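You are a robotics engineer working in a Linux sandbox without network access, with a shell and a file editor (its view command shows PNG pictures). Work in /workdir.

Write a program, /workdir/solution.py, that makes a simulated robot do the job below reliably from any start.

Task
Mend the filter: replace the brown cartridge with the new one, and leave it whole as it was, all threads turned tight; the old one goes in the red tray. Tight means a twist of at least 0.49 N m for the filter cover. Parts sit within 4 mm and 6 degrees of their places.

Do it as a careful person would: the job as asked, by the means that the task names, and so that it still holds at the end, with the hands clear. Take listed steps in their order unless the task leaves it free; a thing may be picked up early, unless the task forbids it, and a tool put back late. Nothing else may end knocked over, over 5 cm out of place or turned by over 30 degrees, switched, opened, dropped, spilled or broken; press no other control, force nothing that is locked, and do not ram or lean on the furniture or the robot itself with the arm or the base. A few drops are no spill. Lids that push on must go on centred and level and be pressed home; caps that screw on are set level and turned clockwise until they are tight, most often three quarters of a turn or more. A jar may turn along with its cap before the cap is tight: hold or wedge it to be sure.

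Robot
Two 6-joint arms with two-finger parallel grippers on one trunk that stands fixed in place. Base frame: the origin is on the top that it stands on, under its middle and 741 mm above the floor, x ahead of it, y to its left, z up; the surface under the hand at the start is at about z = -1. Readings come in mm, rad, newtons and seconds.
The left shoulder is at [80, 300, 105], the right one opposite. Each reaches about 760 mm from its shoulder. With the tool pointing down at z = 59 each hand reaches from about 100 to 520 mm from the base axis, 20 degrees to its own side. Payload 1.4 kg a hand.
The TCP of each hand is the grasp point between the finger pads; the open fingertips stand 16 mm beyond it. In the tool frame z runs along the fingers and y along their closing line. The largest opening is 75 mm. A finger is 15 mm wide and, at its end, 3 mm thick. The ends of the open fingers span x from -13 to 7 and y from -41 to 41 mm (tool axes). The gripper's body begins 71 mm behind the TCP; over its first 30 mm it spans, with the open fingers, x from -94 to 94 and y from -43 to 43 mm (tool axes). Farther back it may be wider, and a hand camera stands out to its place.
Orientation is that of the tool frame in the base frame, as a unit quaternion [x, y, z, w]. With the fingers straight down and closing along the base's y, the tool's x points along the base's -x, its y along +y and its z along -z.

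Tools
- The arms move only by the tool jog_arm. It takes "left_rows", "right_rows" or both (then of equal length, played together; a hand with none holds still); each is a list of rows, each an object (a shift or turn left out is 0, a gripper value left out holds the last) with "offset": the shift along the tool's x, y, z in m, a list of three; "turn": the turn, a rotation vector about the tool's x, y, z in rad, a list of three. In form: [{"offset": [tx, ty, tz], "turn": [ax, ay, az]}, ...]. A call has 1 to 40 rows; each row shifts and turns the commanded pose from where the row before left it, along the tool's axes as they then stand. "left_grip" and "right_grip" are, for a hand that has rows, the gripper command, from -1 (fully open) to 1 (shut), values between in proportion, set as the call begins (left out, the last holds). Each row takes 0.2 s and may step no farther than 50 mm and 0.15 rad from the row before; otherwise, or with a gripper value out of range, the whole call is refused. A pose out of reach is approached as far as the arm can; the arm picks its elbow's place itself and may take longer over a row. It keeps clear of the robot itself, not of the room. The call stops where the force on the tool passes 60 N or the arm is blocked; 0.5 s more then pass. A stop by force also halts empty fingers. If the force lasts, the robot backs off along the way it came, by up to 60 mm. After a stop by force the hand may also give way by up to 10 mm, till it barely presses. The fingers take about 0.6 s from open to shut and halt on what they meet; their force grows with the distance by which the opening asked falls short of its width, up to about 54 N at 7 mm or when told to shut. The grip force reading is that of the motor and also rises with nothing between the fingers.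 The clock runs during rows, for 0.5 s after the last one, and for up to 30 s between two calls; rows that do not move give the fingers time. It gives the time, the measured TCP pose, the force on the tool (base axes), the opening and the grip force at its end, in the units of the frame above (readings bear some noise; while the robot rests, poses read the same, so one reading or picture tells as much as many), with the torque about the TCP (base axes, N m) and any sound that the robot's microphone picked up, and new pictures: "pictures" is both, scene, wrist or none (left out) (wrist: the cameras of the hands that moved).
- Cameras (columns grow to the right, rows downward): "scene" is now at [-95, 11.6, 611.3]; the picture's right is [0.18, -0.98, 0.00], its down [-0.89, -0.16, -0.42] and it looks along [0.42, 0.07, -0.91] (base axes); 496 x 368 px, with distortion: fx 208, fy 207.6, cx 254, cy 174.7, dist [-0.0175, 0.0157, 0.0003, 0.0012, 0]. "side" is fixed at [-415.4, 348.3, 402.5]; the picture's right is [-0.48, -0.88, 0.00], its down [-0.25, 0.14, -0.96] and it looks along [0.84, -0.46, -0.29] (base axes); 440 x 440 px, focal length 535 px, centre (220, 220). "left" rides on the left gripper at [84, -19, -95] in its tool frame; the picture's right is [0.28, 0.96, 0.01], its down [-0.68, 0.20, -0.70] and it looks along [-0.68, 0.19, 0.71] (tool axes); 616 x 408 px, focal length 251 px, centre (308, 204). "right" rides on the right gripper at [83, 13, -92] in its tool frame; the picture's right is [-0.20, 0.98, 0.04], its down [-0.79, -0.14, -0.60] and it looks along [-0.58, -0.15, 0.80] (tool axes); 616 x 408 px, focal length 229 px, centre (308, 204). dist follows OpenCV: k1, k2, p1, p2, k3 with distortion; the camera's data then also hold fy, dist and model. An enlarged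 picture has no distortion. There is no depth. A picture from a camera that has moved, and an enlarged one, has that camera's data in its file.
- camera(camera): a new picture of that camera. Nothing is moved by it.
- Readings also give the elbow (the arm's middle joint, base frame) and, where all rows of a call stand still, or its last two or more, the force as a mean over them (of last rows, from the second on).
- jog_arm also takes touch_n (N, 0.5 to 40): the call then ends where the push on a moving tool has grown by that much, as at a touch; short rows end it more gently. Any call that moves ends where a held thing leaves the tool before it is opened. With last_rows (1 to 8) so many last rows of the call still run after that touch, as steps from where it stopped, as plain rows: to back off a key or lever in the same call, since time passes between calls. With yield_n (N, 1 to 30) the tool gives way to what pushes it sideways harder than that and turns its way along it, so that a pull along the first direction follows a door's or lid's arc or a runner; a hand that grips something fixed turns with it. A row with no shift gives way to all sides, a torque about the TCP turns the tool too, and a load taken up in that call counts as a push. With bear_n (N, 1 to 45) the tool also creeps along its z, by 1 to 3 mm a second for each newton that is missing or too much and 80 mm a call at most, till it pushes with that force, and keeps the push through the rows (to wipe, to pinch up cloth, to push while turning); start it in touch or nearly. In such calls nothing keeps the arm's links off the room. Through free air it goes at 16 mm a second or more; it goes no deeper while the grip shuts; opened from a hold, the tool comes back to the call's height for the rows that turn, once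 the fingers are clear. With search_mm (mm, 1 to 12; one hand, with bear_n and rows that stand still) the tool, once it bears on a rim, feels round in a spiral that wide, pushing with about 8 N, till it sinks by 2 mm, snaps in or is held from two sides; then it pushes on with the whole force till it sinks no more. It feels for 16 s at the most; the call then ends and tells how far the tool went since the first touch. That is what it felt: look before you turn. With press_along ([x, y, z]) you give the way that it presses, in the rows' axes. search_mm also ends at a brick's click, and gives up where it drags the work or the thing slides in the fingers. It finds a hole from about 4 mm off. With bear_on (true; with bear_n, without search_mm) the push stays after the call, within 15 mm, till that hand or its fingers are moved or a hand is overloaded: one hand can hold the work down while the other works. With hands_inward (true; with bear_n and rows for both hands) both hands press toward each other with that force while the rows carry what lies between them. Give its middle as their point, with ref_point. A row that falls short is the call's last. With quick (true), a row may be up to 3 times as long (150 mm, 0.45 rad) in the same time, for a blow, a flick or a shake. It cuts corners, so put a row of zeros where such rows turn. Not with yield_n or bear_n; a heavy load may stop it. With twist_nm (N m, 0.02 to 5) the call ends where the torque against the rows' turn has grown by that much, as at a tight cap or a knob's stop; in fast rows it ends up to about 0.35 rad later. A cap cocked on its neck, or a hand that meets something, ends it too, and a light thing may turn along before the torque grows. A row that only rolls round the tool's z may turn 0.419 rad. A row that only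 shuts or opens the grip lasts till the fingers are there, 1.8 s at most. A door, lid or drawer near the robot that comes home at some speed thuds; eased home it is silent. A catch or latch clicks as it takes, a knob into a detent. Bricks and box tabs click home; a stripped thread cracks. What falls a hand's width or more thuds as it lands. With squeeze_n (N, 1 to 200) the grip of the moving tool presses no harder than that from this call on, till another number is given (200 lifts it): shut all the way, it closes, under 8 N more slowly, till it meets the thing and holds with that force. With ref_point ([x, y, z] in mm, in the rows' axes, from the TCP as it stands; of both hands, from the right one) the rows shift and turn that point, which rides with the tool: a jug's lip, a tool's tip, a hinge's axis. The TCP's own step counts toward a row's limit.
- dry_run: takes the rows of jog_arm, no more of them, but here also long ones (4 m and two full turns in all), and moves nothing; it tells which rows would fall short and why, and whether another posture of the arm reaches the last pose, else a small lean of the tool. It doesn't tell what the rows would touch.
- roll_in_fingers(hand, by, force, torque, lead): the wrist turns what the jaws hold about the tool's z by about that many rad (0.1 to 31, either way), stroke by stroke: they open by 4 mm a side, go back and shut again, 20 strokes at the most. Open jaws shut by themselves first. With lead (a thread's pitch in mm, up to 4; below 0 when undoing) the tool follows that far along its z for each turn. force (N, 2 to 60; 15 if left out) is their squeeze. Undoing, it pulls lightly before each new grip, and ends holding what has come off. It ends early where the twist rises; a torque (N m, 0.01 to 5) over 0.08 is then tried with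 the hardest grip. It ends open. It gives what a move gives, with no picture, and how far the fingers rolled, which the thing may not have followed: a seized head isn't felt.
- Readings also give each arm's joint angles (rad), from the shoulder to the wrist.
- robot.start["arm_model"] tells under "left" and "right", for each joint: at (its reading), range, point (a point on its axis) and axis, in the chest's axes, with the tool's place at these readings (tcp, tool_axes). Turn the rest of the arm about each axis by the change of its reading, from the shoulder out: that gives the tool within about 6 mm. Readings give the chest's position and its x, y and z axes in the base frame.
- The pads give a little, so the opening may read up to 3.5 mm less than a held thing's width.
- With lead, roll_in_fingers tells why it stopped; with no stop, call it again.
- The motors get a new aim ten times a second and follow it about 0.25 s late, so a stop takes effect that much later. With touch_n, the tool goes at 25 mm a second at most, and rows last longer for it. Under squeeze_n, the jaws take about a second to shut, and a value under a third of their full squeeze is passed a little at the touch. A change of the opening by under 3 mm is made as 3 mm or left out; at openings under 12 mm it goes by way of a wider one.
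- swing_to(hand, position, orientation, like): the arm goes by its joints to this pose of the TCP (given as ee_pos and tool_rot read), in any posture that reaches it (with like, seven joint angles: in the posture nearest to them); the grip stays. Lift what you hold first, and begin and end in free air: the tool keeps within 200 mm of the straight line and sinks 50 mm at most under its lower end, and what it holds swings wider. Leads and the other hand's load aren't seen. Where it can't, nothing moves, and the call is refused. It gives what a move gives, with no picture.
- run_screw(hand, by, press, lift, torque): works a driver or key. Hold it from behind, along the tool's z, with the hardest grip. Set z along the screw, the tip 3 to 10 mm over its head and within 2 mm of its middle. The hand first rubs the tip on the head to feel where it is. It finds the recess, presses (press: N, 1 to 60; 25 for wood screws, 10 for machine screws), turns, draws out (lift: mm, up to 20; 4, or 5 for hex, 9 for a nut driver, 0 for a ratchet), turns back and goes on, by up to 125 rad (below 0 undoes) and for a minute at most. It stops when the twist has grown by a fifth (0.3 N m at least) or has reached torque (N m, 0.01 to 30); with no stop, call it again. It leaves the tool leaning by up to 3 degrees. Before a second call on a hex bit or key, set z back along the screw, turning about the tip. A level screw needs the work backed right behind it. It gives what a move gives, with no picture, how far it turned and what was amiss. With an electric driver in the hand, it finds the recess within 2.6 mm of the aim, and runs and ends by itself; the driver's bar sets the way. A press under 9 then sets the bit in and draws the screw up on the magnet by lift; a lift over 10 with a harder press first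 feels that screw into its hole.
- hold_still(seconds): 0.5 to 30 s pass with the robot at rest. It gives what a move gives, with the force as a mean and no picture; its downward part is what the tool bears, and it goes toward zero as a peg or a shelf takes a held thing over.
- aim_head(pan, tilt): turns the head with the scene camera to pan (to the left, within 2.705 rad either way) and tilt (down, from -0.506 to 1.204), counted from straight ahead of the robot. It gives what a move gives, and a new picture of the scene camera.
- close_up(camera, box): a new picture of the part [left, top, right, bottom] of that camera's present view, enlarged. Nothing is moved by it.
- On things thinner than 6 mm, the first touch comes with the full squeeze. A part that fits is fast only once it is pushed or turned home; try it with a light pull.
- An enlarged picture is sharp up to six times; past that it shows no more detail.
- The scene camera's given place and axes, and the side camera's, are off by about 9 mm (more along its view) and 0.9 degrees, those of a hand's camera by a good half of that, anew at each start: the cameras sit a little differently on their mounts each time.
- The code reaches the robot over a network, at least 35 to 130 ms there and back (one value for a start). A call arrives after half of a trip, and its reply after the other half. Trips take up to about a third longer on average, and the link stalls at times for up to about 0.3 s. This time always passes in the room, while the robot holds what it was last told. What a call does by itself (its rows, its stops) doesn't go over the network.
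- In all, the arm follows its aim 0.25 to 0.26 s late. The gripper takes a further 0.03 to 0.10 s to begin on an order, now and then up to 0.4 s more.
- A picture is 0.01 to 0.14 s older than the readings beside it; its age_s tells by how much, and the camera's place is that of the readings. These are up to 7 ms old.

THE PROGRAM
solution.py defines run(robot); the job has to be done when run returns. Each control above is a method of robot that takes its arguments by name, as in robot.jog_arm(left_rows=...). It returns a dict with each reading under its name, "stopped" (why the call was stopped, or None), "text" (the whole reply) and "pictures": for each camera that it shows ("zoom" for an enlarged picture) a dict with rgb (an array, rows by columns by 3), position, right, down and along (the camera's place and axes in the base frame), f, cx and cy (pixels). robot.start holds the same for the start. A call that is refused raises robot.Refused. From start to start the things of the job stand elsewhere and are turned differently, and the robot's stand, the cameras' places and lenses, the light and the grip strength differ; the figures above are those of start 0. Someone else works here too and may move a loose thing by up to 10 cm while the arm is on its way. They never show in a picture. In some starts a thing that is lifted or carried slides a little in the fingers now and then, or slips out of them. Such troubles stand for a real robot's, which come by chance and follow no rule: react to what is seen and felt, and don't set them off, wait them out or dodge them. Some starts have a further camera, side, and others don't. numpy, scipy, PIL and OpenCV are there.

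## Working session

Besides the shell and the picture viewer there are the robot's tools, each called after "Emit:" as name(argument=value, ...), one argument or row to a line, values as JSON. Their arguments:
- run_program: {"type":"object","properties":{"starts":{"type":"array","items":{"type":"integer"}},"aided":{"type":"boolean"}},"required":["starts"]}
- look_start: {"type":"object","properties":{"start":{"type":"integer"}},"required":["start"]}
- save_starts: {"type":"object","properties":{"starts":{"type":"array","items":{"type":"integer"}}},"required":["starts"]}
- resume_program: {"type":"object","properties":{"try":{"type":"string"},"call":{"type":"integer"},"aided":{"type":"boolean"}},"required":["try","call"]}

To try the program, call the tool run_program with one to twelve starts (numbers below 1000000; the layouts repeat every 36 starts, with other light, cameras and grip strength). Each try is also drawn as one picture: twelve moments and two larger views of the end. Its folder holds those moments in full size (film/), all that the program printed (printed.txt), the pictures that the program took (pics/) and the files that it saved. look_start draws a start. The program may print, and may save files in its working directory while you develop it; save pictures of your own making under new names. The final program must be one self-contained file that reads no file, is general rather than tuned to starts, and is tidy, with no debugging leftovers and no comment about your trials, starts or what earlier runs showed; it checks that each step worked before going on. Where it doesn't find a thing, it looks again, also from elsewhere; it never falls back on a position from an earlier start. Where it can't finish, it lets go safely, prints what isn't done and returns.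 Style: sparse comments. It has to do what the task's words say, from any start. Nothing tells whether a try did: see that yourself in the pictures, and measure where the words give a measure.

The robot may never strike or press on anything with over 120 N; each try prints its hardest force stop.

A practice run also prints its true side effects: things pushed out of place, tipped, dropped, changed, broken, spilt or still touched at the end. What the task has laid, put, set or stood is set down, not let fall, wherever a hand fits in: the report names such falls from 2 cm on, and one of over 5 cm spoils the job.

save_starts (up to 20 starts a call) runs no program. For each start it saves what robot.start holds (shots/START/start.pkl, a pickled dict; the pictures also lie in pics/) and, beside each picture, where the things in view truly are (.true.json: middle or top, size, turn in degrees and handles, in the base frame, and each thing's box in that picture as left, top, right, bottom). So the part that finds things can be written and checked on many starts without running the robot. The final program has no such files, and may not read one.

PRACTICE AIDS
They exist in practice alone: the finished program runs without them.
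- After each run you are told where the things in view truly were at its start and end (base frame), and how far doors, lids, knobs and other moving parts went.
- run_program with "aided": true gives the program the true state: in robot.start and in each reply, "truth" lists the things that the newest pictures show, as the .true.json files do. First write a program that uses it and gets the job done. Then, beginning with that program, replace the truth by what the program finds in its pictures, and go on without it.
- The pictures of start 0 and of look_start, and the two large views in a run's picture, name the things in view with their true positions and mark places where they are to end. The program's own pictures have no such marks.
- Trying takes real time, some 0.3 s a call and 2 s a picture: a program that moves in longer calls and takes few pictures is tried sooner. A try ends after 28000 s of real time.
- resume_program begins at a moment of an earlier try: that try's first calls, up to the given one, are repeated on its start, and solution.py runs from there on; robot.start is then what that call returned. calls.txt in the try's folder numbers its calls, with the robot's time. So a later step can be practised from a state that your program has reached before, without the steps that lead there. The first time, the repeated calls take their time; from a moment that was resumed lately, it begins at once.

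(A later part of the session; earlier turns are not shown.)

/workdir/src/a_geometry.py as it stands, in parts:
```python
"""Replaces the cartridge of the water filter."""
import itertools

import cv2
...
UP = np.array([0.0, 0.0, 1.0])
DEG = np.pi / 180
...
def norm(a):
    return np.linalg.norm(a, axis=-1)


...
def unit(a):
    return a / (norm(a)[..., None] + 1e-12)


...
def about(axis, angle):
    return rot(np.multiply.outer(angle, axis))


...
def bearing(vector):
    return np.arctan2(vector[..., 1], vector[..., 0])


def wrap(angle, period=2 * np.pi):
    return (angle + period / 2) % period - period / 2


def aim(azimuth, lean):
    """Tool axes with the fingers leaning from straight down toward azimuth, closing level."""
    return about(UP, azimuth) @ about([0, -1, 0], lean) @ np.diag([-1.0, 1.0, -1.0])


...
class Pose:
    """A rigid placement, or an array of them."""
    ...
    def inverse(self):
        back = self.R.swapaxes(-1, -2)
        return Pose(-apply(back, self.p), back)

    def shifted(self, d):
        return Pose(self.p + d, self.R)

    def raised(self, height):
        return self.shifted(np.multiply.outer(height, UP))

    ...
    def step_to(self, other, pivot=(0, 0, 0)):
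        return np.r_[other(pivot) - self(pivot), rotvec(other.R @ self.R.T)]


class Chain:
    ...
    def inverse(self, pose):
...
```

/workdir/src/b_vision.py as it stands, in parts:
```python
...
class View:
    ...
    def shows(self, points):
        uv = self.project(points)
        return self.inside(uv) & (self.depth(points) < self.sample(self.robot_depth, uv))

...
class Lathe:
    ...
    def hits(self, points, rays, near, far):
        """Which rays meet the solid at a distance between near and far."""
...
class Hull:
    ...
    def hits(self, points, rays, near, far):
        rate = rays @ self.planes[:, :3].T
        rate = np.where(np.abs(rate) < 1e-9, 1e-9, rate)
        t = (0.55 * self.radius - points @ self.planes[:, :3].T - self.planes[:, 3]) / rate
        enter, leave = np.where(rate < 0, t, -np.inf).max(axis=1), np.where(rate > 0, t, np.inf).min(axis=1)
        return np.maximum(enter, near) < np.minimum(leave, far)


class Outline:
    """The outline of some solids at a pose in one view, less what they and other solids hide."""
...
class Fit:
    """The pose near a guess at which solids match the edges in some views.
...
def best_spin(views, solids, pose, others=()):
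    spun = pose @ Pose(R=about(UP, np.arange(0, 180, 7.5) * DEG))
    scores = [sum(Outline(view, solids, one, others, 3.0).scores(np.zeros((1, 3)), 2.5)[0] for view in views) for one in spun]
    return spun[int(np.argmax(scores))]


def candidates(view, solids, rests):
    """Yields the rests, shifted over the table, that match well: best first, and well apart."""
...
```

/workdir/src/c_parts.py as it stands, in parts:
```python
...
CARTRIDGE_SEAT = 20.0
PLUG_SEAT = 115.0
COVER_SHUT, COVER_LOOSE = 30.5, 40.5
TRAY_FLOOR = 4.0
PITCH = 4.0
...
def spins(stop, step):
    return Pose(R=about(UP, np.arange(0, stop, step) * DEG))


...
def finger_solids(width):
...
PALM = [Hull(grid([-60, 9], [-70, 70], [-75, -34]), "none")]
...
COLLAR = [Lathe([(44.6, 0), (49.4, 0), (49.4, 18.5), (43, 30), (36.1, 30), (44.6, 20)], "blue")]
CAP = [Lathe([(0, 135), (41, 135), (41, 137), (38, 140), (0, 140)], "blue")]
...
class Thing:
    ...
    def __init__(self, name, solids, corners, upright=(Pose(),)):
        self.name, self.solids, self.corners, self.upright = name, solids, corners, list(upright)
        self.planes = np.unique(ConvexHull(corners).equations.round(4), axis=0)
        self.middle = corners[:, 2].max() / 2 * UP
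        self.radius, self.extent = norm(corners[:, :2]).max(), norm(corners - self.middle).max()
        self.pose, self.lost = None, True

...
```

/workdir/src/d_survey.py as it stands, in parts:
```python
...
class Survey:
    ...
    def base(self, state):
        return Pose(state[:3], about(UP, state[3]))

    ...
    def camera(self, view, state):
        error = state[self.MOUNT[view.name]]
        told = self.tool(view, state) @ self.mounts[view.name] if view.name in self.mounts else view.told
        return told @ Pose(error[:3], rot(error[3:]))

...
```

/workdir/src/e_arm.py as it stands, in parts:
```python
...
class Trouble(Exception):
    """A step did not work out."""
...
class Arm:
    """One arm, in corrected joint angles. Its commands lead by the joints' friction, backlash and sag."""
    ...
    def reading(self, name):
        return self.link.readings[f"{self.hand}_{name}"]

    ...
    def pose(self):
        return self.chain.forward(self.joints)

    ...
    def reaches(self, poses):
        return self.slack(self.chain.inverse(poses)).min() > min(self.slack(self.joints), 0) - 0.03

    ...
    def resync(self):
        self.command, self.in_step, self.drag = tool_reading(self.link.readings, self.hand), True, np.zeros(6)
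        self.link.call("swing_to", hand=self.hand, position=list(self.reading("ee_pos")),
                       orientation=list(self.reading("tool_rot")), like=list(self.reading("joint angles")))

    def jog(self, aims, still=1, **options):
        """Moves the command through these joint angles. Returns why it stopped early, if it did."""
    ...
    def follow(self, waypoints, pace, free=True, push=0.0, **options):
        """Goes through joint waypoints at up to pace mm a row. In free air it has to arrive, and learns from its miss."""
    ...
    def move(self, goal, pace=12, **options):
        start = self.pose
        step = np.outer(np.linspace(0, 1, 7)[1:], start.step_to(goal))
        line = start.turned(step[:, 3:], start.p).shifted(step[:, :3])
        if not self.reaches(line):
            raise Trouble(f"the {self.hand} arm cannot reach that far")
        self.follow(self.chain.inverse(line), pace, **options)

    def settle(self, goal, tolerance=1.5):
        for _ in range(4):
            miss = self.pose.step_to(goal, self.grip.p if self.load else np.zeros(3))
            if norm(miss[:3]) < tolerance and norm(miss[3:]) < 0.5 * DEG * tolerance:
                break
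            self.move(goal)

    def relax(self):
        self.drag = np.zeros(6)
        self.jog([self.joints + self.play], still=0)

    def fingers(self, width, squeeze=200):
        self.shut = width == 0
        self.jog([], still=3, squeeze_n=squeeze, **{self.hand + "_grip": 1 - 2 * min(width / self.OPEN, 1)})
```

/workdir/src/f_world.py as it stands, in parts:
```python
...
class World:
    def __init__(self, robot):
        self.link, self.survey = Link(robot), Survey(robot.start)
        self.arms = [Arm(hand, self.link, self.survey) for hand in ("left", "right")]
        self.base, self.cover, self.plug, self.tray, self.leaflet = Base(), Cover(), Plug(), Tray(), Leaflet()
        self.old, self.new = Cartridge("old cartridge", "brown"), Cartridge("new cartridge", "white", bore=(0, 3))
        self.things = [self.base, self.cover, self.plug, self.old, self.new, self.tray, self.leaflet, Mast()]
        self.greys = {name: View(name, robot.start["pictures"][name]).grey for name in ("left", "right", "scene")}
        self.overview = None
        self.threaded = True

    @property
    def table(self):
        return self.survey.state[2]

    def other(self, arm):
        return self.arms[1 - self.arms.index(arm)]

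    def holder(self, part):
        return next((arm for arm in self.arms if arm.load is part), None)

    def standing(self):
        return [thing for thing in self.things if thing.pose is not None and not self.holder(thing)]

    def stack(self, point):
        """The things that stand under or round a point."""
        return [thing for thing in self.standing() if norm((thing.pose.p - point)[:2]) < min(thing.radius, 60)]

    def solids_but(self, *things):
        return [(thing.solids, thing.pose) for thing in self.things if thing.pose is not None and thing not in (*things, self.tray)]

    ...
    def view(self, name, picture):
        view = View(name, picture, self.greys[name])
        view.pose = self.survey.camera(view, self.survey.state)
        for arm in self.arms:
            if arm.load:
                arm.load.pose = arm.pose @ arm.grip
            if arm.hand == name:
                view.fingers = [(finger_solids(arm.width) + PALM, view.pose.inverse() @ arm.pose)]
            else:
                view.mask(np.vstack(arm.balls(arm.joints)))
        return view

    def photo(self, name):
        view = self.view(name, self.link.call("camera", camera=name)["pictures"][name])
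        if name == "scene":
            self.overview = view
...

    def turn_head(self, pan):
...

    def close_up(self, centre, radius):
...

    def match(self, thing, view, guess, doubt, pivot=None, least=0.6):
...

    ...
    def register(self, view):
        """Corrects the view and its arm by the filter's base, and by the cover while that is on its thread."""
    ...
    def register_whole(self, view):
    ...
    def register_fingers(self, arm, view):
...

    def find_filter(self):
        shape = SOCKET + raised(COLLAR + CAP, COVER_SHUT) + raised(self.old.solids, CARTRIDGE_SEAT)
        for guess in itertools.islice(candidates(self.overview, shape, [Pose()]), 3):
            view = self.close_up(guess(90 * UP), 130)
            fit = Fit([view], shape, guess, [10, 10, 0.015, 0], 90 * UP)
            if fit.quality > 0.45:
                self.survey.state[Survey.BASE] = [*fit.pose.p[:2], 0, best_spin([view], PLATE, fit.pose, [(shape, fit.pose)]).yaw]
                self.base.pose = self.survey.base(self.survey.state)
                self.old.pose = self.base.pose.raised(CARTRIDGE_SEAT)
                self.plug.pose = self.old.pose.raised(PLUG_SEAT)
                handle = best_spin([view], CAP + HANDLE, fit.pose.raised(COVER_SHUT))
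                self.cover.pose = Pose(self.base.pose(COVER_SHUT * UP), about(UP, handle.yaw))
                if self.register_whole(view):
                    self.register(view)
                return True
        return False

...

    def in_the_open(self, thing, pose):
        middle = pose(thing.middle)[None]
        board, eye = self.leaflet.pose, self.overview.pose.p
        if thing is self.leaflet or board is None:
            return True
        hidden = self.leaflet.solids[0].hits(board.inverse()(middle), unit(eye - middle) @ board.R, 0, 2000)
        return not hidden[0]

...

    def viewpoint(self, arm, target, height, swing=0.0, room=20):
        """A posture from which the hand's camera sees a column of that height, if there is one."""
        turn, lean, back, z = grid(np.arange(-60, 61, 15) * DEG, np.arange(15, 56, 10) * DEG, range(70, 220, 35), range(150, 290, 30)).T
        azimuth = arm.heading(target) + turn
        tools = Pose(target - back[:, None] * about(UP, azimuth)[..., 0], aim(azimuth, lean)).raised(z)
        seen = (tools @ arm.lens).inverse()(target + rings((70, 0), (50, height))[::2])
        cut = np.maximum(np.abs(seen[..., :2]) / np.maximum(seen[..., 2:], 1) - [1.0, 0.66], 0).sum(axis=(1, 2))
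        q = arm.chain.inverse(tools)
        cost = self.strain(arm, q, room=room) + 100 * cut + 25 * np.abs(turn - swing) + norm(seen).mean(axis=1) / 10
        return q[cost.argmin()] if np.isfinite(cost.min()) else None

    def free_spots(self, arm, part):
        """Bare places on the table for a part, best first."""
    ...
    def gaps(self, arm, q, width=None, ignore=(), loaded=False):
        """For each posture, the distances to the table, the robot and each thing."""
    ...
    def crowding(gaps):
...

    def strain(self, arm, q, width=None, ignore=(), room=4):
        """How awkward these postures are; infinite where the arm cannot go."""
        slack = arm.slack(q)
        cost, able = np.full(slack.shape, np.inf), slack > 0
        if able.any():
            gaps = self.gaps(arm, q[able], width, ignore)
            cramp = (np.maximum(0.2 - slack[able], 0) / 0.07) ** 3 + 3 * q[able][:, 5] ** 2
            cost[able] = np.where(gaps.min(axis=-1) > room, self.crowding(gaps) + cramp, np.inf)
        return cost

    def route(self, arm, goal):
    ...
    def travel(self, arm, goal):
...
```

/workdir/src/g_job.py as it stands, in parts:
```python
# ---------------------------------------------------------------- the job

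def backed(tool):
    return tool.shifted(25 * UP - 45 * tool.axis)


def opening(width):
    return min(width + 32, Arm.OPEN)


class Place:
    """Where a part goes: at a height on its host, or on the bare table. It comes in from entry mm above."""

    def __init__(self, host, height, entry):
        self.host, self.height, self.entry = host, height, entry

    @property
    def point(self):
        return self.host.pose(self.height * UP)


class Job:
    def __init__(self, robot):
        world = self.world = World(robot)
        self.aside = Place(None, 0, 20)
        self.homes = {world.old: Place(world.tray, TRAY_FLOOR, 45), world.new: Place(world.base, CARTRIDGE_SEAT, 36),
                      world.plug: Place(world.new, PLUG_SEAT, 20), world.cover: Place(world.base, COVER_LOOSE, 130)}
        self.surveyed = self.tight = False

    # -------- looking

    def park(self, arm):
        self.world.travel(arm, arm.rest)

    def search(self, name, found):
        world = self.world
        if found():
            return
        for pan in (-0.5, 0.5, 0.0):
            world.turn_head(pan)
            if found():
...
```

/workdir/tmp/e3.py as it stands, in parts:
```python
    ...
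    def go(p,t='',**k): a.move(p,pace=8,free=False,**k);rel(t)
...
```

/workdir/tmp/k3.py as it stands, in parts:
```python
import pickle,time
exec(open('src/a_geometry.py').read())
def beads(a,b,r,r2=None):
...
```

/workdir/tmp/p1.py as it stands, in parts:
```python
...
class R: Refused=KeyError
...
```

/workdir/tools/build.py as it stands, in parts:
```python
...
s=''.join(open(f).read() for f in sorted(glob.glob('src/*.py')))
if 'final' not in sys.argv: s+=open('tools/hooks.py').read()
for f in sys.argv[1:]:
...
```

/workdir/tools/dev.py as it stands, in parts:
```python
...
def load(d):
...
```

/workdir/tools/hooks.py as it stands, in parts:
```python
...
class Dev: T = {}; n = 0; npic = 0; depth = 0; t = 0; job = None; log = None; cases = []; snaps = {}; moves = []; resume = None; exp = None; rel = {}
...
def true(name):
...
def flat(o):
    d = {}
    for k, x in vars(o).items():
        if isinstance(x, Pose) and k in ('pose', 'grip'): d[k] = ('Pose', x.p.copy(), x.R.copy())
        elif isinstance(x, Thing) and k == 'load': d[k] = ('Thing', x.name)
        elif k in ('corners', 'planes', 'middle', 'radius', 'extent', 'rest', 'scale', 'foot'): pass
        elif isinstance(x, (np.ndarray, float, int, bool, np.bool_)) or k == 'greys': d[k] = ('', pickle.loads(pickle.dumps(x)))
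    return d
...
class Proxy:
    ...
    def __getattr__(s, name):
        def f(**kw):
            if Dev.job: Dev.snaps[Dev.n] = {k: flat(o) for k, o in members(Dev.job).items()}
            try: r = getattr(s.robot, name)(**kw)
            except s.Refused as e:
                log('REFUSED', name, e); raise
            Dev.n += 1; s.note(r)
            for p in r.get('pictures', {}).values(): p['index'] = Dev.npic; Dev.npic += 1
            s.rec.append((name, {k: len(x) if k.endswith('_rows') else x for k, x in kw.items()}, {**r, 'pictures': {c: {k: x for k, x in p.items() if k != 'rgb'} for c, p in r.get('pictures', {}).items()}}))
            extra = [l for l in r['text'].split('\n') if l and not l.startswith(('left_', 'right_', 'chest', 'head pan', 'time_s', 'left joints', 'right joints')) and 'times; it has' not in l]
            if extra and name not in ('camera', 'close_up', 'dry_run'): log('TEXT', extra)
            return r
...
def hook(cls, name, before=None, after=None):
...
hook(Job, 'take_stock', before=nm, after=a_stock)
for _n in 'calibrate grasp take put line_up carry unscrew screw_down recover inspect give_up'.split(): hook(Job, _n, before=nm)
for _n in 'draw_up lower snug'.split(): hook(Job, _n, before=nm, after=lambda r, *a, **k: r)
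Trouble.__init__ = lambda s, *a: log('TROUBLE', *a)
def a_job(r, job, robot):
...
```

```bash
cd /workdir && python3 - <<'E'
def sub(f,a,b):
    s=open(f).read();assert s.count(a)==1,(f,a,s.count(a));open(f,'w').write(s.replace(a,b))
f='src/f_world.py'
sub(f,'''        self.overview = None
        self.threaded = True
''','''        self.overview, self.threaded = None, True
        self.variety, self.dice = 0.0, np.random.default_rng(0)
''')
sub(f,'''        view.pose = self.survey.camera(view, self.survey.state)
        for arm in self.arms:
            if arm.load:
                arm.load.pose = arm.pose @ arm.grip
            if arm.hand == name:
                view.fingers = [(finger_solids(arm.width) + PALM, view.pose.inverse() @ arm.pose)]
''','''        view.play = next((arm.play for arm in self.arms if arm.hand == name), view.play)
        view.pose = self.survey.camera(view, self.survey.state)
        for arm in self.arms:
            if arm.load:
                arm.load.pose = arm.pose @ arm.grip
            if arm.hand == name:
                view.fingers = [(finger_solids(arm.width) + PALM, view.pose.inverse() @ arm.pose)]
''')
sub(f,'''        return [(thing.solids, thing.pose) for thing in self.things if thing.pose is not None and thing not in (*things, self.tray)]''',
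'''        return [(thing.solids, thing.pose) for thing in self.things if not thing.lost and thing not in (*things, self.tray)]''')
sub(f,'''        return [thing for thing in self.standing() if norm((thing.pose.p - point)[:2]) < min(thing.radius, 60)]''',
'''        return [thing for thing in self.standing() if norm((thing.centre - point)[:2]) < min(thing.radius, 60)]''')
sub(f,'''                if self.register_whole(view):
''','''                self.base.lost = self.old.lost = self.plug.lost = self.cover.lost = False
                if self.register_whole(view):
''')
s=open(f).read()
a=s.index('    def in_the_open');b=s.index('    def viewpoint')
s=s[:a]+'''    def behind_leaflet(self, point, view):
        if self.leaflet.lost:
            return False
        board = self.leaflet.pose
        return self.leaflet.solids[0].hits(board.inverse()(point[None]), unit(view.pose.p - point[None]) @ board.R, 0, 2000)[0]

    def hidden(self, thing):
        view = self.overview
        whole, rest = (Outline(view, thing.solids, thing.pose, others, 4.0) for others in ((), self.solids_but(thing)))
        return len(rest.points) == 0 or view.shows(rest.points).sum() < 0.6 * len(whole.points)

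    def find(self, thing, camera="scene", hints=()):
        """Looks for a thing where it was, where it may well be, and then all over the table."""
        view = self.photo(camera)
        if thing.pose is not None and (self.confirm(thing, thing.pose, view) or not thing.lost and self.hidden(thing)):
            return True
        thing.lost = True
        if any(self.confirm(thing, hint, view) for hint in hints):
            return True
        for rests in (thing.upright, thing.fallen):
            guesses = candidates(view, thing.solids, [rest.raised(self.table) for rest in rests])
            guesses = (guess for guess in guesses if not self.behind_leaflet(guess(thing.middle), view))
            if any(self.confirm(thing, guess, view) for guess in itertools.islice(guesses, 4)):
                return True
        return False

    def confirm(self, thing, guess, view):
        if view.name == "scene":
            view = self.close_up(guess(thing.middle), thing.extent + 30)
        doubt = [5, 1, 0.01, 0.08] if guess.tilt < 0.2 else [5, 2, 0.12, 0.15]
        if thing is self.cover:
            guess = best_spin([view], thing.solids, Fit([view], COLLAR + CAP, guess, doubt, thing.middle).pose)
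        fit = self.match(thing, view, guess, doubt)
        if fit:
            thing.pose, thing.lost = fit.pose, False
        return fit is not None

'''+s[b:]
open(f,'w').write(s)
sub(f,'''            cost[able] = np.where(gaps.min(axis=-1) > room, self.crowding(gaps) + cramp, np.inf)
        return cost
''','''            cost[able] = np.where(gaps.min(axis=-1) > room, self.crowding(gaps) + cramp, np.inf)
        return cost + self.variety * self.dice.random(cost.shape)
''')
sub(f,'''        """How awkward these postures are; infinite where the arm cannot go."""''','''        """How awkward these postures are: infinite where the arm cannot go, and shuffled a little after a mishap."""''')
open('src/g_job.py','w').write('''# ---------------------------------------------------------------- the job

def backed(tool):
    return tool.shifted(25 * UP - 45 * tool.axis)


def opening(width):
    return min(width + 32, Arm.OPEN)


class Place:
    """Where a part goes: at a height on its host, or on the bare table. It comes in from entry mm above."""

    def __init__(self, host, height, entry, push=0):
        self.host, self.height, self.entry, self.push = host, height, entry, push

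    @property
    def point(self):
        return self.host.pose(self.height * UP)


class Job:
    FIRST_TURN = -35 * DEG
    TIGHT_NM = 1.2

    def __init__(self, robot):
        world = self.world = World(robot)
        self.aside = Place(None, 0, 20)
        self.homes = {world.old: Place(world.tray, TRAY_FLOOR, 45), world.new: Place(world.base, CARTRIDGE_SEAT, 36, push=3),
                      world.plug: Place(world.new, PLUG_SEAT, 20, push=7), world.cover: Place(world.base, COVER_LOOSE, 130, push=4)}
        self.surveyed = self.reviewed = self.tight = self.cocked = False

    def park(self, *arms):
        for arm in arms or self.world.arms:
            self.world.travel(arm, arm.rest)

    def in_filter(self, part):
        return not part.lost and norm((part.centre - self.world.base.pose.p)[:2]) < 45

    def at_home(self, part):
        if part.lost or self.world.holder(part):
            return False
        miss = part.centre - self.homes[part].point - part.middle
        if part is self.world.old:
            return norm(miss[:2]) < 55 and miss[2] < 10
        return norm(miss[:2]) < 9 and abs(miss[2]) < 7 and np.sin(part.pose.tilt) < 0.2

    # -------- looking

    def look_round(self, found):
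        if found():
            return True
        for pan in (-0.45, 0.45):
            self.world.turn_head(pan)
            if seen := found():
                break
        self.world.turn_head(0.0)
        return seen

    def locate(self, thing):
        """Looks with the head, then with each free hand's camera from above the table."""
        world = self.world
        hints = [Pose(self.homes[thing].point)] if self.surveyed and thing in self.homes else []
        if self.look_round(lambda: world.find(thing, hints=hints)):
            return True
        for arm in (arm for arm in world.arms if not arm.load):
            for turn in np.array([0, -35, -70, 35]) * DEG * np.sign(arm.foot[1]):
                posture = arm.chain.inverse(Pose(arm.foot * [1, 1, 0] + about(UP, turn) @ [300, 0, 260], aim(turn, 42 * DEG)))
                if thing.lost and np.isfinite(world.strain(arm, posture[None], room=35)[0]):
                    world.travel(arm, posture)
                    any(world.find(thing, camera, hints) for camera in (arm.hand, "scene"))
            self.park(arm)
        return not thing.lost

    def take_stock(self):
        world = self.world
        world.turn_head(0.0)
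        for arm in world.arms:
            world.register_fingers(arm, world.photo(arm.hand))
            if arm.pose.p[2] < 160:
                arm.move(Pose(arm.pose.p + 38 * UP, aim(0.0, 15 * DEG)))
        if world.base.lost and not self.look_round(world.find_filter):
            raise Trouble("the filter is nowhere to be seen")
        for thing in (world.leaflet, world.tray, world.new):
            world.find(thing)
        self.park()
        for thing in (world.leaflet, world.tray, world.new):
            if not self.locate(thing) and thing is not world.leaflet:
                raise Trouble(f"the {thing.name} is nowhere to be seen")
        for arm in world.arms:
            self.calibrate(arm)
        world.register(world.close_up(world.base.pose(90 * UP), 120))
        self.surveyed = self.reviewed = True

    def calibrate(self, arm):
        world, good = self.world, 0
        arm.resync()
        for swing in np.array([0, 30, -30]) * DEG:
            postures = (world.viewpoint(arm, world.base.pose.p, 195, swing, room) for room in ((20,) if good else (40, 32, 24)))
            posture = next((posture for posture in postures if posture is not None), None)
            if posture is not None:
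                world.travel(arm, posture)
                view = world.photo(arm.hand)
                world.register_fingers(arm, view)
                good += world.register_whole(view) and world.register(view)
        self.park(arm)
        if not good:
            raise Trouble(f"the {arm.hand} hand's camera does not make out the filter")

    def review(self):
        """Finds every loose thing again, with the arms out of the way."""
        world = self.world
        self.park()
        for thing in (world.leaflet, world.tray, world.cover, world.old, world.new, world.plug):
            if not world.holder(thing) and not self.in_filter(thing) and thing.pose is not None:
                if not self.locate(thing) and thing not in (world.leaflet, world.old):
                    raise Trouble(f"the {thing.name} is nowhere to be seen")
        world.photo("scene")
        self.reviewed = True

    def sight(self, arm, thing):
        """Measures a standing thing with the hand's camera."""
        world = self.world
        view = world.photo(arm.hand)
        seen = world.register(view)
        if not (thing is world.cover and world.threaded):
            seen = world.match(thing, view, thing.pose, [6, 3, 0.04, 0.1])
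            thing.pose, thing.lost = seen.pose if seen else thing.pose, not seen
        if not seen:
            raise Trouble(f"the {thing.name} is not where it was")

    # -------- taking hold

    def goal_points(self, arm, part, place):
        return place.point[None] if place.host else self.world.free_spots(arm, part)[:48:4]

    def best_goal(self, arm, part, grip, place, points):
        """The cost and the pose of the part for the easiest way to set it on one of these points."""
        world, best = self.world, (np.inf, None)
        for rank, point in enumerate(points):
            if best[0] < 6 * rank:
                break
            goals = spins(360, 15).shifted(point)
            tools = ends = goals @ grip.inverse()
            if place is self.homes[world.cover]:
                ends = tools.turned(self.FIRST_TURN * UP, point)
            stages = tools, backed(ends), tools.raised(place.entry + 12)
            cost = sum(world.strain(arm, arm.chain.inverse(poses), Arm.OPEN, world.stack(point) + [part]) for poses in stages)
            best = min(best, (cost.min() + 6 * rank, goals[cost.argmin()]), key=lambda option: option[0])
        return best

    def best_hold(self, part, place, lift):
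        world, options = self.world, []
        sides = Pose([side.p for side, _ in part.sides], [side.R for side, _ in part.sides])
        widths = np.array([width for _, width in part.sides])
        for arm in world.arms:
            points = self.goal_points(arm, part, place)
            for hold in part.holds:
                tools = part.pose @ sides @ hold
                cost = sum(world.strain(arm, arm.chain.inverse(poses), opening(widths.max()), world.stack(part.centre))
                           for poses in (tools, backed(tools), tools.raised(lift))) + 4 * (widths - widths.min())
                k = cost.argmin()
                if np.isfinite(cost[k]):
                    there = self.best_goal(arm, part, hold.inverse(), place, points)[0]
                    odd = ((np.pi - hold.tilt - part.best_lean) / (5 * DEG)) ** 2
                    options.append((cost[k] + there + odd + 40 * arm.faults, arm, sides[k] @ hold, widths[k]))
        options = [option for option in options if np.isfinite(option[0])]
        return min(options, key=lambda option: option[0])[1:] if options else None

    def grasp(self, arm, part, hold, width):
        world = self.world
        self.park(world.other(arm))
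        if abs(arm.width - opening(width)) > 4:
            arm.fingers(opening(width))
        world.travel(arm, arm.chain.inverse(backed(part.pose @ hold)))
        self.sight(arm, part)
        arm.move((part.pose @ hold).raised(15), pace=20)
        if not (part is world.cover and world.threaded):
            self.sight(arm, part)
            arm.settle((part.pose @ hold).raised(15), 2.5)
        arm.settle(part.pose @ hold, 1.6 if part is world.plug else 2.5)
        arm.fingers(0, part.squeeze)
        if abs(arm.width - width + 1) > 4:
            raise Trouble(f"the {arm.hand} hand did not get hold of the {part.name}")

    def let_go(self, arm):
        if arm.gripping:
            width = arm.width
            arm.relax()
            if arm.load:
                arm.load.pose, arm.load = arm.pose @ arm.grip, None
                arm.fingers(width + 10)
                arm.move(arm.pose.raised(3), free=False)
            arm.fingers(opening(width))
        for away in (backed(arm.pose), arm.pose.raised(35), arm.pose.shifted(-45 * arm.pose.axis)):
            if arm.reaches(away):
                arm.move(away, pace=20)
                break

    @staticmethod
    def comes_up(arm):
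        """Pulls lightly on the held part. If it stays, the hand goes back down."""
        start = arm.pose
        arm.move(start.raised(18), pace=10, free=False)
        if arm.pose.p[2] > start.p[2] + 4:
            return True
        arm.move(start, free=False)
        return False

    @staticmethod
    def hoist(arm, start, height):
        """Goes straight up till the hand is that far above start."""
        now = arm.pose.p[2] - start.p[2]
        for rise in np.linspace(now, height, max(int(np.ceil((height - now) / 30)), 1) + 1)[1:]:
            arm.move(start.raised(rise), pace=10)

    def peel(self, arm, cartridge):
        """Rocks the held plug out of a cartridge, and sees to it that the cartridge stays."""
        world, start = self.world, arm.pose
        for angle in np.array([12, -14, 17, -19]) * DEG:
            side = np.sign(angle) * start.R[:, 1]
            rocked = start.turned(abs(angle) * np.cross(side, UP), (start @ arm.grip)(10 * UP) - 22 * side)
            arm.move(rocked, pace=8, free=False)
            arm.move(rocked.raised(10), pace=8, free=False)
            arm.move(start.raised(22))
            views = [world.photo(arm.hand), world.close_up(cartridge.centre, 110)]
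            stayed, came = (Fit(views, cartridge.solids, cartridge.pose.raised(rise), [2, 1.5, 0.02, 0], cartridge.middle,
                                world.solids_but(cartridge)) for rise in (0, arm.pose.p[2] - start.p[2]))
            if stayed.quality > came.quality:
                return
            arm.move(start.raised(-2), pace=6, free=False)
        self.let_go(arm)
        raise Trouble("the guide plug sticks in the cartridge")

    def take(self, part, place):
        world = self.world
        below = [thing for thing in world.stack(part.centre) if thing is not part]
        lift = 25 + max([thing.top for thing in below], default=world.table + 10) - part.pose(part.corners)[:, 2].min()
        choice = self.best_hold(part, place, lift)
        if choice is None:
            place, choice = self.aside, self.best_hold(part, self.aside, lift)
        if choice is None:
            raise Trouble(f"no hand can get at the {part.name}")
        arm, hold, width = choice
        self.grasp(arm, part, hold, width)
        if hold.axis[2] > 0:
            part.pose = part.pose.turned(np.pi * part.pose.R[:, 0], part.centre)
        start, part.origin = arm.pose, part.pose
        arm.load, arm.grip = part, start.inverse() @ part.pose
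        for thing in below:
            if part is world.plug and isinstance(thing, Cartridge):
                self.peel(arm, thing)
        self.hoist(arm, start, lift)
        return arm, place

    # -------- setting down

    def check_grip(self, arm, view, doubt):
        part = arm.load
        pivot = arm.grip.inverse().p * UP
        for pitch in (0, 12, -12, 25, -25):
            guess = arm.pose @ arm.grip.turned([0, pitch * DEG, 0], np.zeros(3))
            fit = self.world.match(part, view, guess, doubt, pivot)
            if fit:
                part.pose, arm.grip = fit.pose, arm.pose.inverse() @ fit.pose
                break

    def check_collar(self, arm):
        world = self.world
        height = (arm.pose.p[2] - world.table) / 2
        view = world.close_up(world.base.pose(0.9 * height * UP), height + 20)
        world.register(view)
        self.check_grip(arm, view, [2, 0.7, 0.03, 0.02])

    def line_up(self, arm, place, goal):
        """Brings the held part upright over its place, as the cameras see both. Returns the part's goal."""
        world, part, host = self.world, arm.load, place.host
        for _ in range(3):
            view = world.photo(arm.hand)
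            world.register(view)
            self.check_grip(arm, view, [3, 4, 0.08, 0.02])
            if host is world.new:
                self.sight(arm, host)
            elif host is world.tray and not world.find(host):
                self.sight(arm, host)
            elif host and part is world.cover:
                self.check_collar(arm)
            if host:
                if norm(place.point - goal.p) > 25:
                    raise Trouble(f"the {host.name} has been moved")
                goal = Pose(place.point, goal.R)
            miss = part.pose.step_to(goal)
            arm.settle(goal.raised(place.entry) @ arm.grip.inverse())
            if norm(miss[:2]) < 5 and norm(miss[3:5]) < 3 * DEG:
                break
        return goal

    @staticmethod
    def descend(arm, tool, entry):
        """Goes down to just above the seat. False if the part is held up on the way."""
        for height in np.linspace(entry, 12, int(np.ceil((entry - 12) / 22)) + 1)[1:]:
            arm.move(tool.raised(height), pace=10, free=False)
            if arm.pose.p[2] > tool.p[2] + height + 7:
                return False
            arm.settle(tool.raised(height), 2.5)
        return True

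    @staticmethod
    def touch_down(arm, tool, push):
        """Goes down till the part rests, and pushes on it. False if it rests too high."""
        for depth in (1.5, 4.5, 8, 12):
            arm.move(tool.raised(-depth), pace=5, free=False)
            if arm.pose.p[2] > tool.p[2] - depth + 2.5:
                break
        if push and arm.pose.p[2] < tool.p[2] + 8:
            arm.move(arm.pose, free=False, push=push)
        return arm.pose.p[2] < tool.p[2] + 6

    def engage(self, arm, goal, push):
        """Sets the cover on the neck, feeling round its middle, till the thread holds against a pull."""
        for offset in [(0, 0), (0, 0), (2, 0), (-2, 0), (0, 2), (0, -2), (4, 0), (-4, 0), (2, 3), (-2, -3), (2, -3), (-2, 3)]:
            self.check_collar(arm)
            tool = goal.shifted([*offset, 0]) @ arm.grip.inverse()
            arm.settle(tool.raised(8), 1.2)
            if self.touch_down(arm, tool, push):
                self.turn(arm, self.FIRST_TURN, pace=14, push=push, twist_nm=0.9)
                if not self.comes_up(arm):
                    self.world.threaded, self.tight = True, False
                    return True
            arm.move(tool.raised(14))
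        return False

    def put(self, arm, place):
        world, part = self.world, arm.load
        goal = self.best_goal(arm, part, arm.grip, place, self.goal_points(arm, part, place))[1]
        if goal is None:
            raise Trouble(f"the {arm.hand} hand cannot bring the {part.name} to its place")
        world.travel(arm, arm.chain.inverse(goal.raised(place.entry + 12) @ arm.grip.inverse()))
        for _ in range(3):
            goal = self.line_up(arm, place, goal)
            tool = goal @ arm.grip.inverse()
            if self.descend(arm, tool, place.entry):
                if self.engage(arm, goal, place.push) if place is self.homes[world.cover] else self.touch_down(arm, tool, place.push):
                    self.let_go(arm)
                    part.pose = Pose(goal.p, about(UP, part.pose.yaw))
                    self.sight(arm, part)
                    return
            self.hoist(arm, tool, place.entry + 10)
        raise Trouble(f"the {part.name} does not go down into its place")

    def carry(self, part, place):
        arm = self.world.holder(part)
        if arm is None:
            arm, place = self.take(part, place)
        elif arm.faults > 1:
            place = self.aside
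        self.put(arm, place)
        self.reviewed = False

    # -------- the thread

    def best_stroke(self, sense):
        """The arms take turns, each handing over halfway between their headings."""
        world, cover, options = self.world, self.world.cover, []
        axis = cover.pose.p
        for arm, hold, (side, width) in itertools.product(world.arms, cover.holds, cover.sides):
            heading = arm.heading(axis)
            handover = heading + sense * (sense * (world.other(arm).heading(axis) - heading) % np.pi) / 2
            tool = cover.pose @ side @ hold
            wanted = sense * wrap(handover - bearing(tool.axis))
            if not -10 * DEG < wanted < 150 * DEG:
                continue
            angles = np.linspace(0, max(wanted, 25 * DEG), 9)
            sweep = tool.turned(np.outer(sense * angles, UP), axis)
            cost = sum(world.strain(arm, arm.chain.inverse(poses), opening(width), world.stack(axis), 8) for poses in (sweep, backed(sweep)))
            n = np.isfinite(np.cumsum(cost)).sum()
            if n > 2:
                odd = ((np.pi - hold.tilt - cover.best_lean) / (3 * DEG)) ** 2
                lifts = sense > 0 and arm.slack(arm.chain.inverse(sweep[:n].raised(150))).max() > 0.05
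                cost = cost[:n].max() / 2 + odd + 2 * width + 40 * arm.faults - angles[n - 1] / DEG - 20 * lifts
                options.append((cost, arm, side @ hold, width, sense * angles[n - 1]))
        if not options:
            raise Trouble("no hand can turn the cover's handle")
        return min(options, key=lambda option: option[0])[1:]

    def grip_handle(self, sense):
        self.park()
        arm, hold, width, angle = self.best_stroke(sense)
        self.grasp(arm, self.world.cover, hold, width)
        return arm, angle

    def spun(self, tool, angles):
        return tool.turned(np.multiply.outer(angles, UP), self.world.base.pose.p).raised(PITCH * angles / (2 * np.pi))

    def turn(self, arm, angle, pace=30, **options):
        """Turns the gripped cover. Returns how far it went."""
        cover, before = self.world.cover, arm.pose
        arm.follow(arm.chain.inverse(self.spun(before, np.linspace(0, angle, 13)[1:])), pace, free=False, **options)
        turned = before.step_to(arm.pose)[5]
        cover.pose = self.spun(cover.pose, turned)
        return turned

    def unscrew(self):
        """Turns the cover stroke by stroke, with a pull in each, till it comes off."""
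        world, cover = self.world, self.world.cover
        lift, total = self.homes[cover].entry + 12, 0.0
        self.tight = False
        for _ in range(24):
            arm, angle = self.grip_handle(1)
            angles, limit = np.linspace(0, angle, 13)[1:], 1.2 if total > 60 * DEG else 3.0
            slack = arm.slack(arm.chain.inverse(self.spun(arm.pose, angles).raised(lift)))
            turned = 0.0
            if slack.max() > 0:
                turned = self.turn(arm, angles[np.argmax(np.minimum(slack, 0.2) - 0.05 * np.abs(angles - angle / 2))], twist_nm=limit)
                seat, cover.origin = arm.pose, cover.pose
                arm.load, arm.grip = cover, seat.inverse() @ cover.pose
                if self.comes_up(arm):
                    world.threaded = self.cocked = False
                    self.hoist(arm, seat if arm.reaches(seat.raised(lift)) else self.spun(seat, angles[slack.argmax()] - turned), lift)
                    return
                arm.load = None
            if angle - turned > 8 * DEG:
                turned += self.turn(arm, angle - turned, twist_nm=limit)
            total += turned
            self.let_go(arm)
        raise Trouble("the cover does not come off")

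    def snug(self, arm):
        """Turns on in small steps, reading the twist after each. True when it is tight, False when it runs freely."""
        cover, before, twist = self.world.cover, arm.pose, 0.0
        for k in range(1, 25):
            tool = self.spun(before, -1.5 * DEG * k)
            if twist > self.TIGHT_NM or k > 2 and twist < 0.35 or not arm.reaches(backed(tool)):
                break
            arm.move(tool, pace=8, free=False)
            twist = arm.reading("torque")[2]
        cover.pose = self.spun(cover.pose, before.step_to(arm.pose)[5])
        return twist > self.TIGHT_NM

    def screw_down(self):
        world, total = self.world, 0.0
        for _ in range(20):
            arm, angle = self.grip_handle(-1)
            start = arm.pose
            for _ in range(4):
                left = angle - start.step_to(arm.pose)[5]
                if self.tight or left > -6 * DEG:
                    break
                short = self.turn(arm, left, pace=24, twist_nm=0.6) - left > 6 * DEG
                self.tight = (short or arm.reading("torque")[2] > 0.45) and self.snug(arm)
            total += start.step_to(arm.pose)[5]
            self.let_go(arm)
            if self.tight:
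                self.sight(arm, world.cover)
                if total < -4 * np.pi or world.cover.pose.p[2] < world.table + COVER_SHUT + 3:
                    self.reviewed = False
                    return
                break
        self.tight, self.cocked = False, True
        raise Trouble("the cover does not run down its thread")

    # -------- the order of work

    def next_move(self):
        """The part that has to be moved next and its place, if there is one."""
        world = self.world
        cover, plug, old, new = world.cover, world.plug, world.old, world.new
        if self.in_filter(cover) and (self.cocked or not (self.at_home(new) and self.at_home(plug))):
            return cover, self.aside
        if self.in_filter(plug) and not self.at_home(new):
            return plug, self.aside
        due = [part for part in (old, new, plug) if not self.at_home(part) and not part.lost] + [cover] * (not world.threaded)
        return (due[0], self.homes[due[0]]) if due else (None, None)

    def step(self):
        """Does the next thing that is due. False when nothing is left."""
        world = self.world
        if not self.surveyed:
            self.take_stock()
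        if not self.reviewed:
            self.review()
        part, place = self.next_move()
        for arm in world.arms:
            if arm.load and arm.load is not part:
                part, place = arm.load, self.aside
        if part is world.cover and world.threaded:
            self.unscrew()
        elif part:
            self.carry(part, place)
        elif not self.tight:
            self.screw_down()
        else:
            return False
        return True

    def withdraw(self, arm):
        """Frees an arm after a mishap. It keeps a part that it still carries."""
        world, part = self.world, arm.load
        arm.jog([], still=3)
        if part and not arm.gripping:
            part.pose, part.lost, arm.load = part.origin, not world.threaded or part is not world.cover, None
        if arm.load and not (part is world.cover and world.threaded):
            part.pose = arm.pose @ arm.grip
            rise = max([thing.top for thing in world.stack(part.centre)], default=world.table) + 20 - part.pose.p[2]
            if rise > 0:
                self.hoist(arm, arm.pose, rise)
        elif arm.gripping or any(thing.top > arm.pose.p[2] - 30 for thing in world.stack(arm.pose.p)):
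            self.let_go(arm)
        self.park(arm)

    def give_up(self, arm):
        """Sets down what the arm holds, on a free place or else right below, and moves it clear."""
        if arm.load and arm.gripping:
            with contextlib.suppress(Trouble):
                self.withdraw(arm)
                self.put(arm, self.aside)
        with contextlib.suppress(Trouble):
            while arm.load and arm.gripping:
                height = arm.pose.p[2]
                arm.move(arm.pose.raised(-12), free=False)
                if arm.pose.p[2] > height - 5:
                    self.let_go(arm)
            self.withdraw(arm)

    def left_undone(self):
        world = self.world
        if not self.surveyed:
            return ["the filter has not been opened"]
        steps = [(self.at_home(world.old), "the old cartridge is not in the red tray"),
                 (self.at_home(world.new), "the new cartridge is not in the filter"),
                 (self.at_home(world.plug), "the guide plug is not on the new cartridge"),
                 (self.tight, "the cover is not screwed on tight")]
        return [words for done, words in steps if not done]

    def work(self):
        world, failures = self.world, 0
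        for _ in range(36):
            try:
                for arm in world.arms if failures else ():
                    self.withdraw(arm)
                if not self.step():
                    break
                failures = 0
            except Trouble as trouble:
                print(f"Mishap: {trouble}.")
                failures, self.reviewed = failures + 1, False
                if failures > 5:
                    break
            world.variety = 8.0 * failures
            for arm in world.arms:
                arm.faults = arm.faults + (norm((arm.joints - arm.rest) * arm.LEVERS) > 40) if failures else 0
        undone = self.left_undone()
        for arm in world.arms if undone else ():
            self.give_up(arm)
        print("Not done: " + "; ".join(undone) + "." if undone else "The filter is mended.")


def run(robot):
    Job(robot).work()
''')
sub('src/a_geometry.py','import itertools\n','import contextlib\nimport itertools\n')
sub('src/c_parts.py','self.pose, self.lost = None, True','self.pose = self.origin = None\n        self.lost = True')
sub('src/f_world.py','''        for guess in itertools.islice(candidates(self.overview, shape, [Pose()]), 3):''','''        for guess in itertools.islice(candidates(self.photo("scene"), shape, [Pose()]), 3):''')
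h='tools/hooks.py'
sub(h,"for _n in 'calibrate grasp take put line_up carry unscrew screw_down recover inspect give_up'.split()","for _n in 'calibrate grasp take put line_up carry unscrew screw_down withdraw review peel give_up'.split()")
sub(h,"for _n in 'draw_up lower snug'.split()","for _n in 'comes_up descend touch_down engage snug'.split()")
sub(h,"k in ('pose', 'grip')","k in ('pose', 'grip', 'origin')")
sub(h,"Trouble.__init__ =","""def a_peel(r, *a): return 'stayed/came ' + ' '.join(f"{c['quality']:.2f}" for c in Dev.cases[-2:]) + ' ' + true('old cartridge')
hook(Job, 'peel', after=a_peel)
hook(World, 'find', after=lambda r, w, t, *a, **k: None if r else f'{t.name} NOT FOUND {a[:1]} {true(t.name)}')
Trouble.__init__ =""")
sub(h,"'left joints', 'right joints'))","'left joints', 'right joints', 'stops so far'))")
E
python3 tools/build.py; cat tmp/p1.py | cut -c1-220; cat tmp/v3.py | cut -c1-220
```

```text
1817 lines
exec(open('tools/dev.py').read())
class R: Refused=KeyError
for st in SHOTS:
    s,T=shot(st);r=R();r.start=s;J=Job(r);w=J.world
    for th,n in ((w.cover,'filter cover'),(w.plug,'yellow guide plug'),(w.old,'brown cartridge'),(w.new,'cartridge'),(w.tray,'red tray')): th.pose=tpose(T[n])
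    w.leaflet.pose=tpose(T['leaflet'])@Pose(R=about(UP,np.pi/2));w.survey.state[:4]=[*w.cover.pose.p[:2],w.tray.pose.p[2],w.cover.pose.yaw];w.base.pose=w.survey.base(w.survey.state)
    def setq(a,q):
        P=a.chain.forward(q);w.link.readings[a.hand+'_ee_pos']=P.p;w.link.readings[a.hand+'_tool_rot']=Rotation.from_matrix(P.R).as_quat()
    out=[]
    for a in w.arms:
        t=time.time();g0=w.gaps(a,a.joints[None]).min();rt=w.route(a,a.rest);out.append(f"{g0:.0f}->{min(w.gaps(a, np.linspace(p, q, 20)).min() for p, q in itertools.pairwise([a.joints, *rt])):.0f} n{len(rt)} {time.time(
    w.overview=w.view('scene',s['pictures']['scene'])
    for a in w.arms:
        out.append(''.join('-' if w.viewpoint(a,w.base.pose.p,195,0,room) is None else 'v' for room in (40,20)))
    t=time.time()
    for k in range(4):
        a,hold,width,ang=J.best_stroke(1);out.append(f"{a.hand[0]}{ang/DEG:.0f}/{180-hold.tilt/DEG:.0f}{'L' if width>20 else ''}");w.cover.pose=w.cover.pose.turned(ang*UP,w.cover.pose.p)
    out.append(f'{time.time()-t:.1f}s');t=time.time()
    for part,place,lift in ((w.cover,J.aside,145),(w.plug,J.aside,35),(w.old,J.homes[w.old],60),(w.new,J.homes[w.new],35),(w.plug,J.homes[w.plug],35),(w.cover,J.homes[w.cover],35)):
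        c=J.best_hold(part,place,lift)
        if c is None: out.append(part.name+' NONE');part.pose=Pose(place.point);continue
        a,hold,width=c
        cost,goal=J.best_goal(a,part,hold.inverse(),J.goal_points(a,part,place),place.entry);part.pose=goal
        out.append(f"{part.name[:3]} {a.hand[0]}{180-hold.tilt/DEG:.0f}{'L' if width==59.5 else ''} c{cost:.0f}"+(f" {goal.p[:2].astype(int)}" if not place.host else ''))
    print(st,' | '.join(out),f'{time.time()-t:.1f}s')
exec(open('tools/dev.py').read())
class R: pass
for st in SHOTS:
    s,T=shot(st);r=R();r.start=s;sv=Survey(s);arms=[Arm(h,Link(r),sv) for h in ('left','right')]
    v=View('scene',s['pictures']['scene'])
    for a in arms: v.mask(np.vstack(a.balls(a.joints)))
    old=Cartridge('o','brown');new=Cartridge('n','white',(0,3));out=[]
    for name,solids,rests in (('filter cover',SOCKET+raised(COLLAR+CAP,30.5)+raised(old.solids,20),[Pose()]),('cartridge',new.solids,new.upright),('red tray',Tray().solids,Tray().upright),('leaflet',Leaflet().solids,Leaf
        t=time.time();c=list(itertools.islice(candidates(v,solids,rests),3));t=time.time()-t
        F=[Fit([v],solids,p,[6,6,.01,.1 if len(rests)>1 else 0],[0,0,50]) for p in c]
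        out.append(f"{name[:4]} {t:.1f}s "+' '.join(f"{norm(f.pose.p[:2]-T[name]['centre'][:2]):3.0f}/{f.quality:.2f}" for f in F).ljust(26))
    print(f'{st:2}',' | '.join(out))
```

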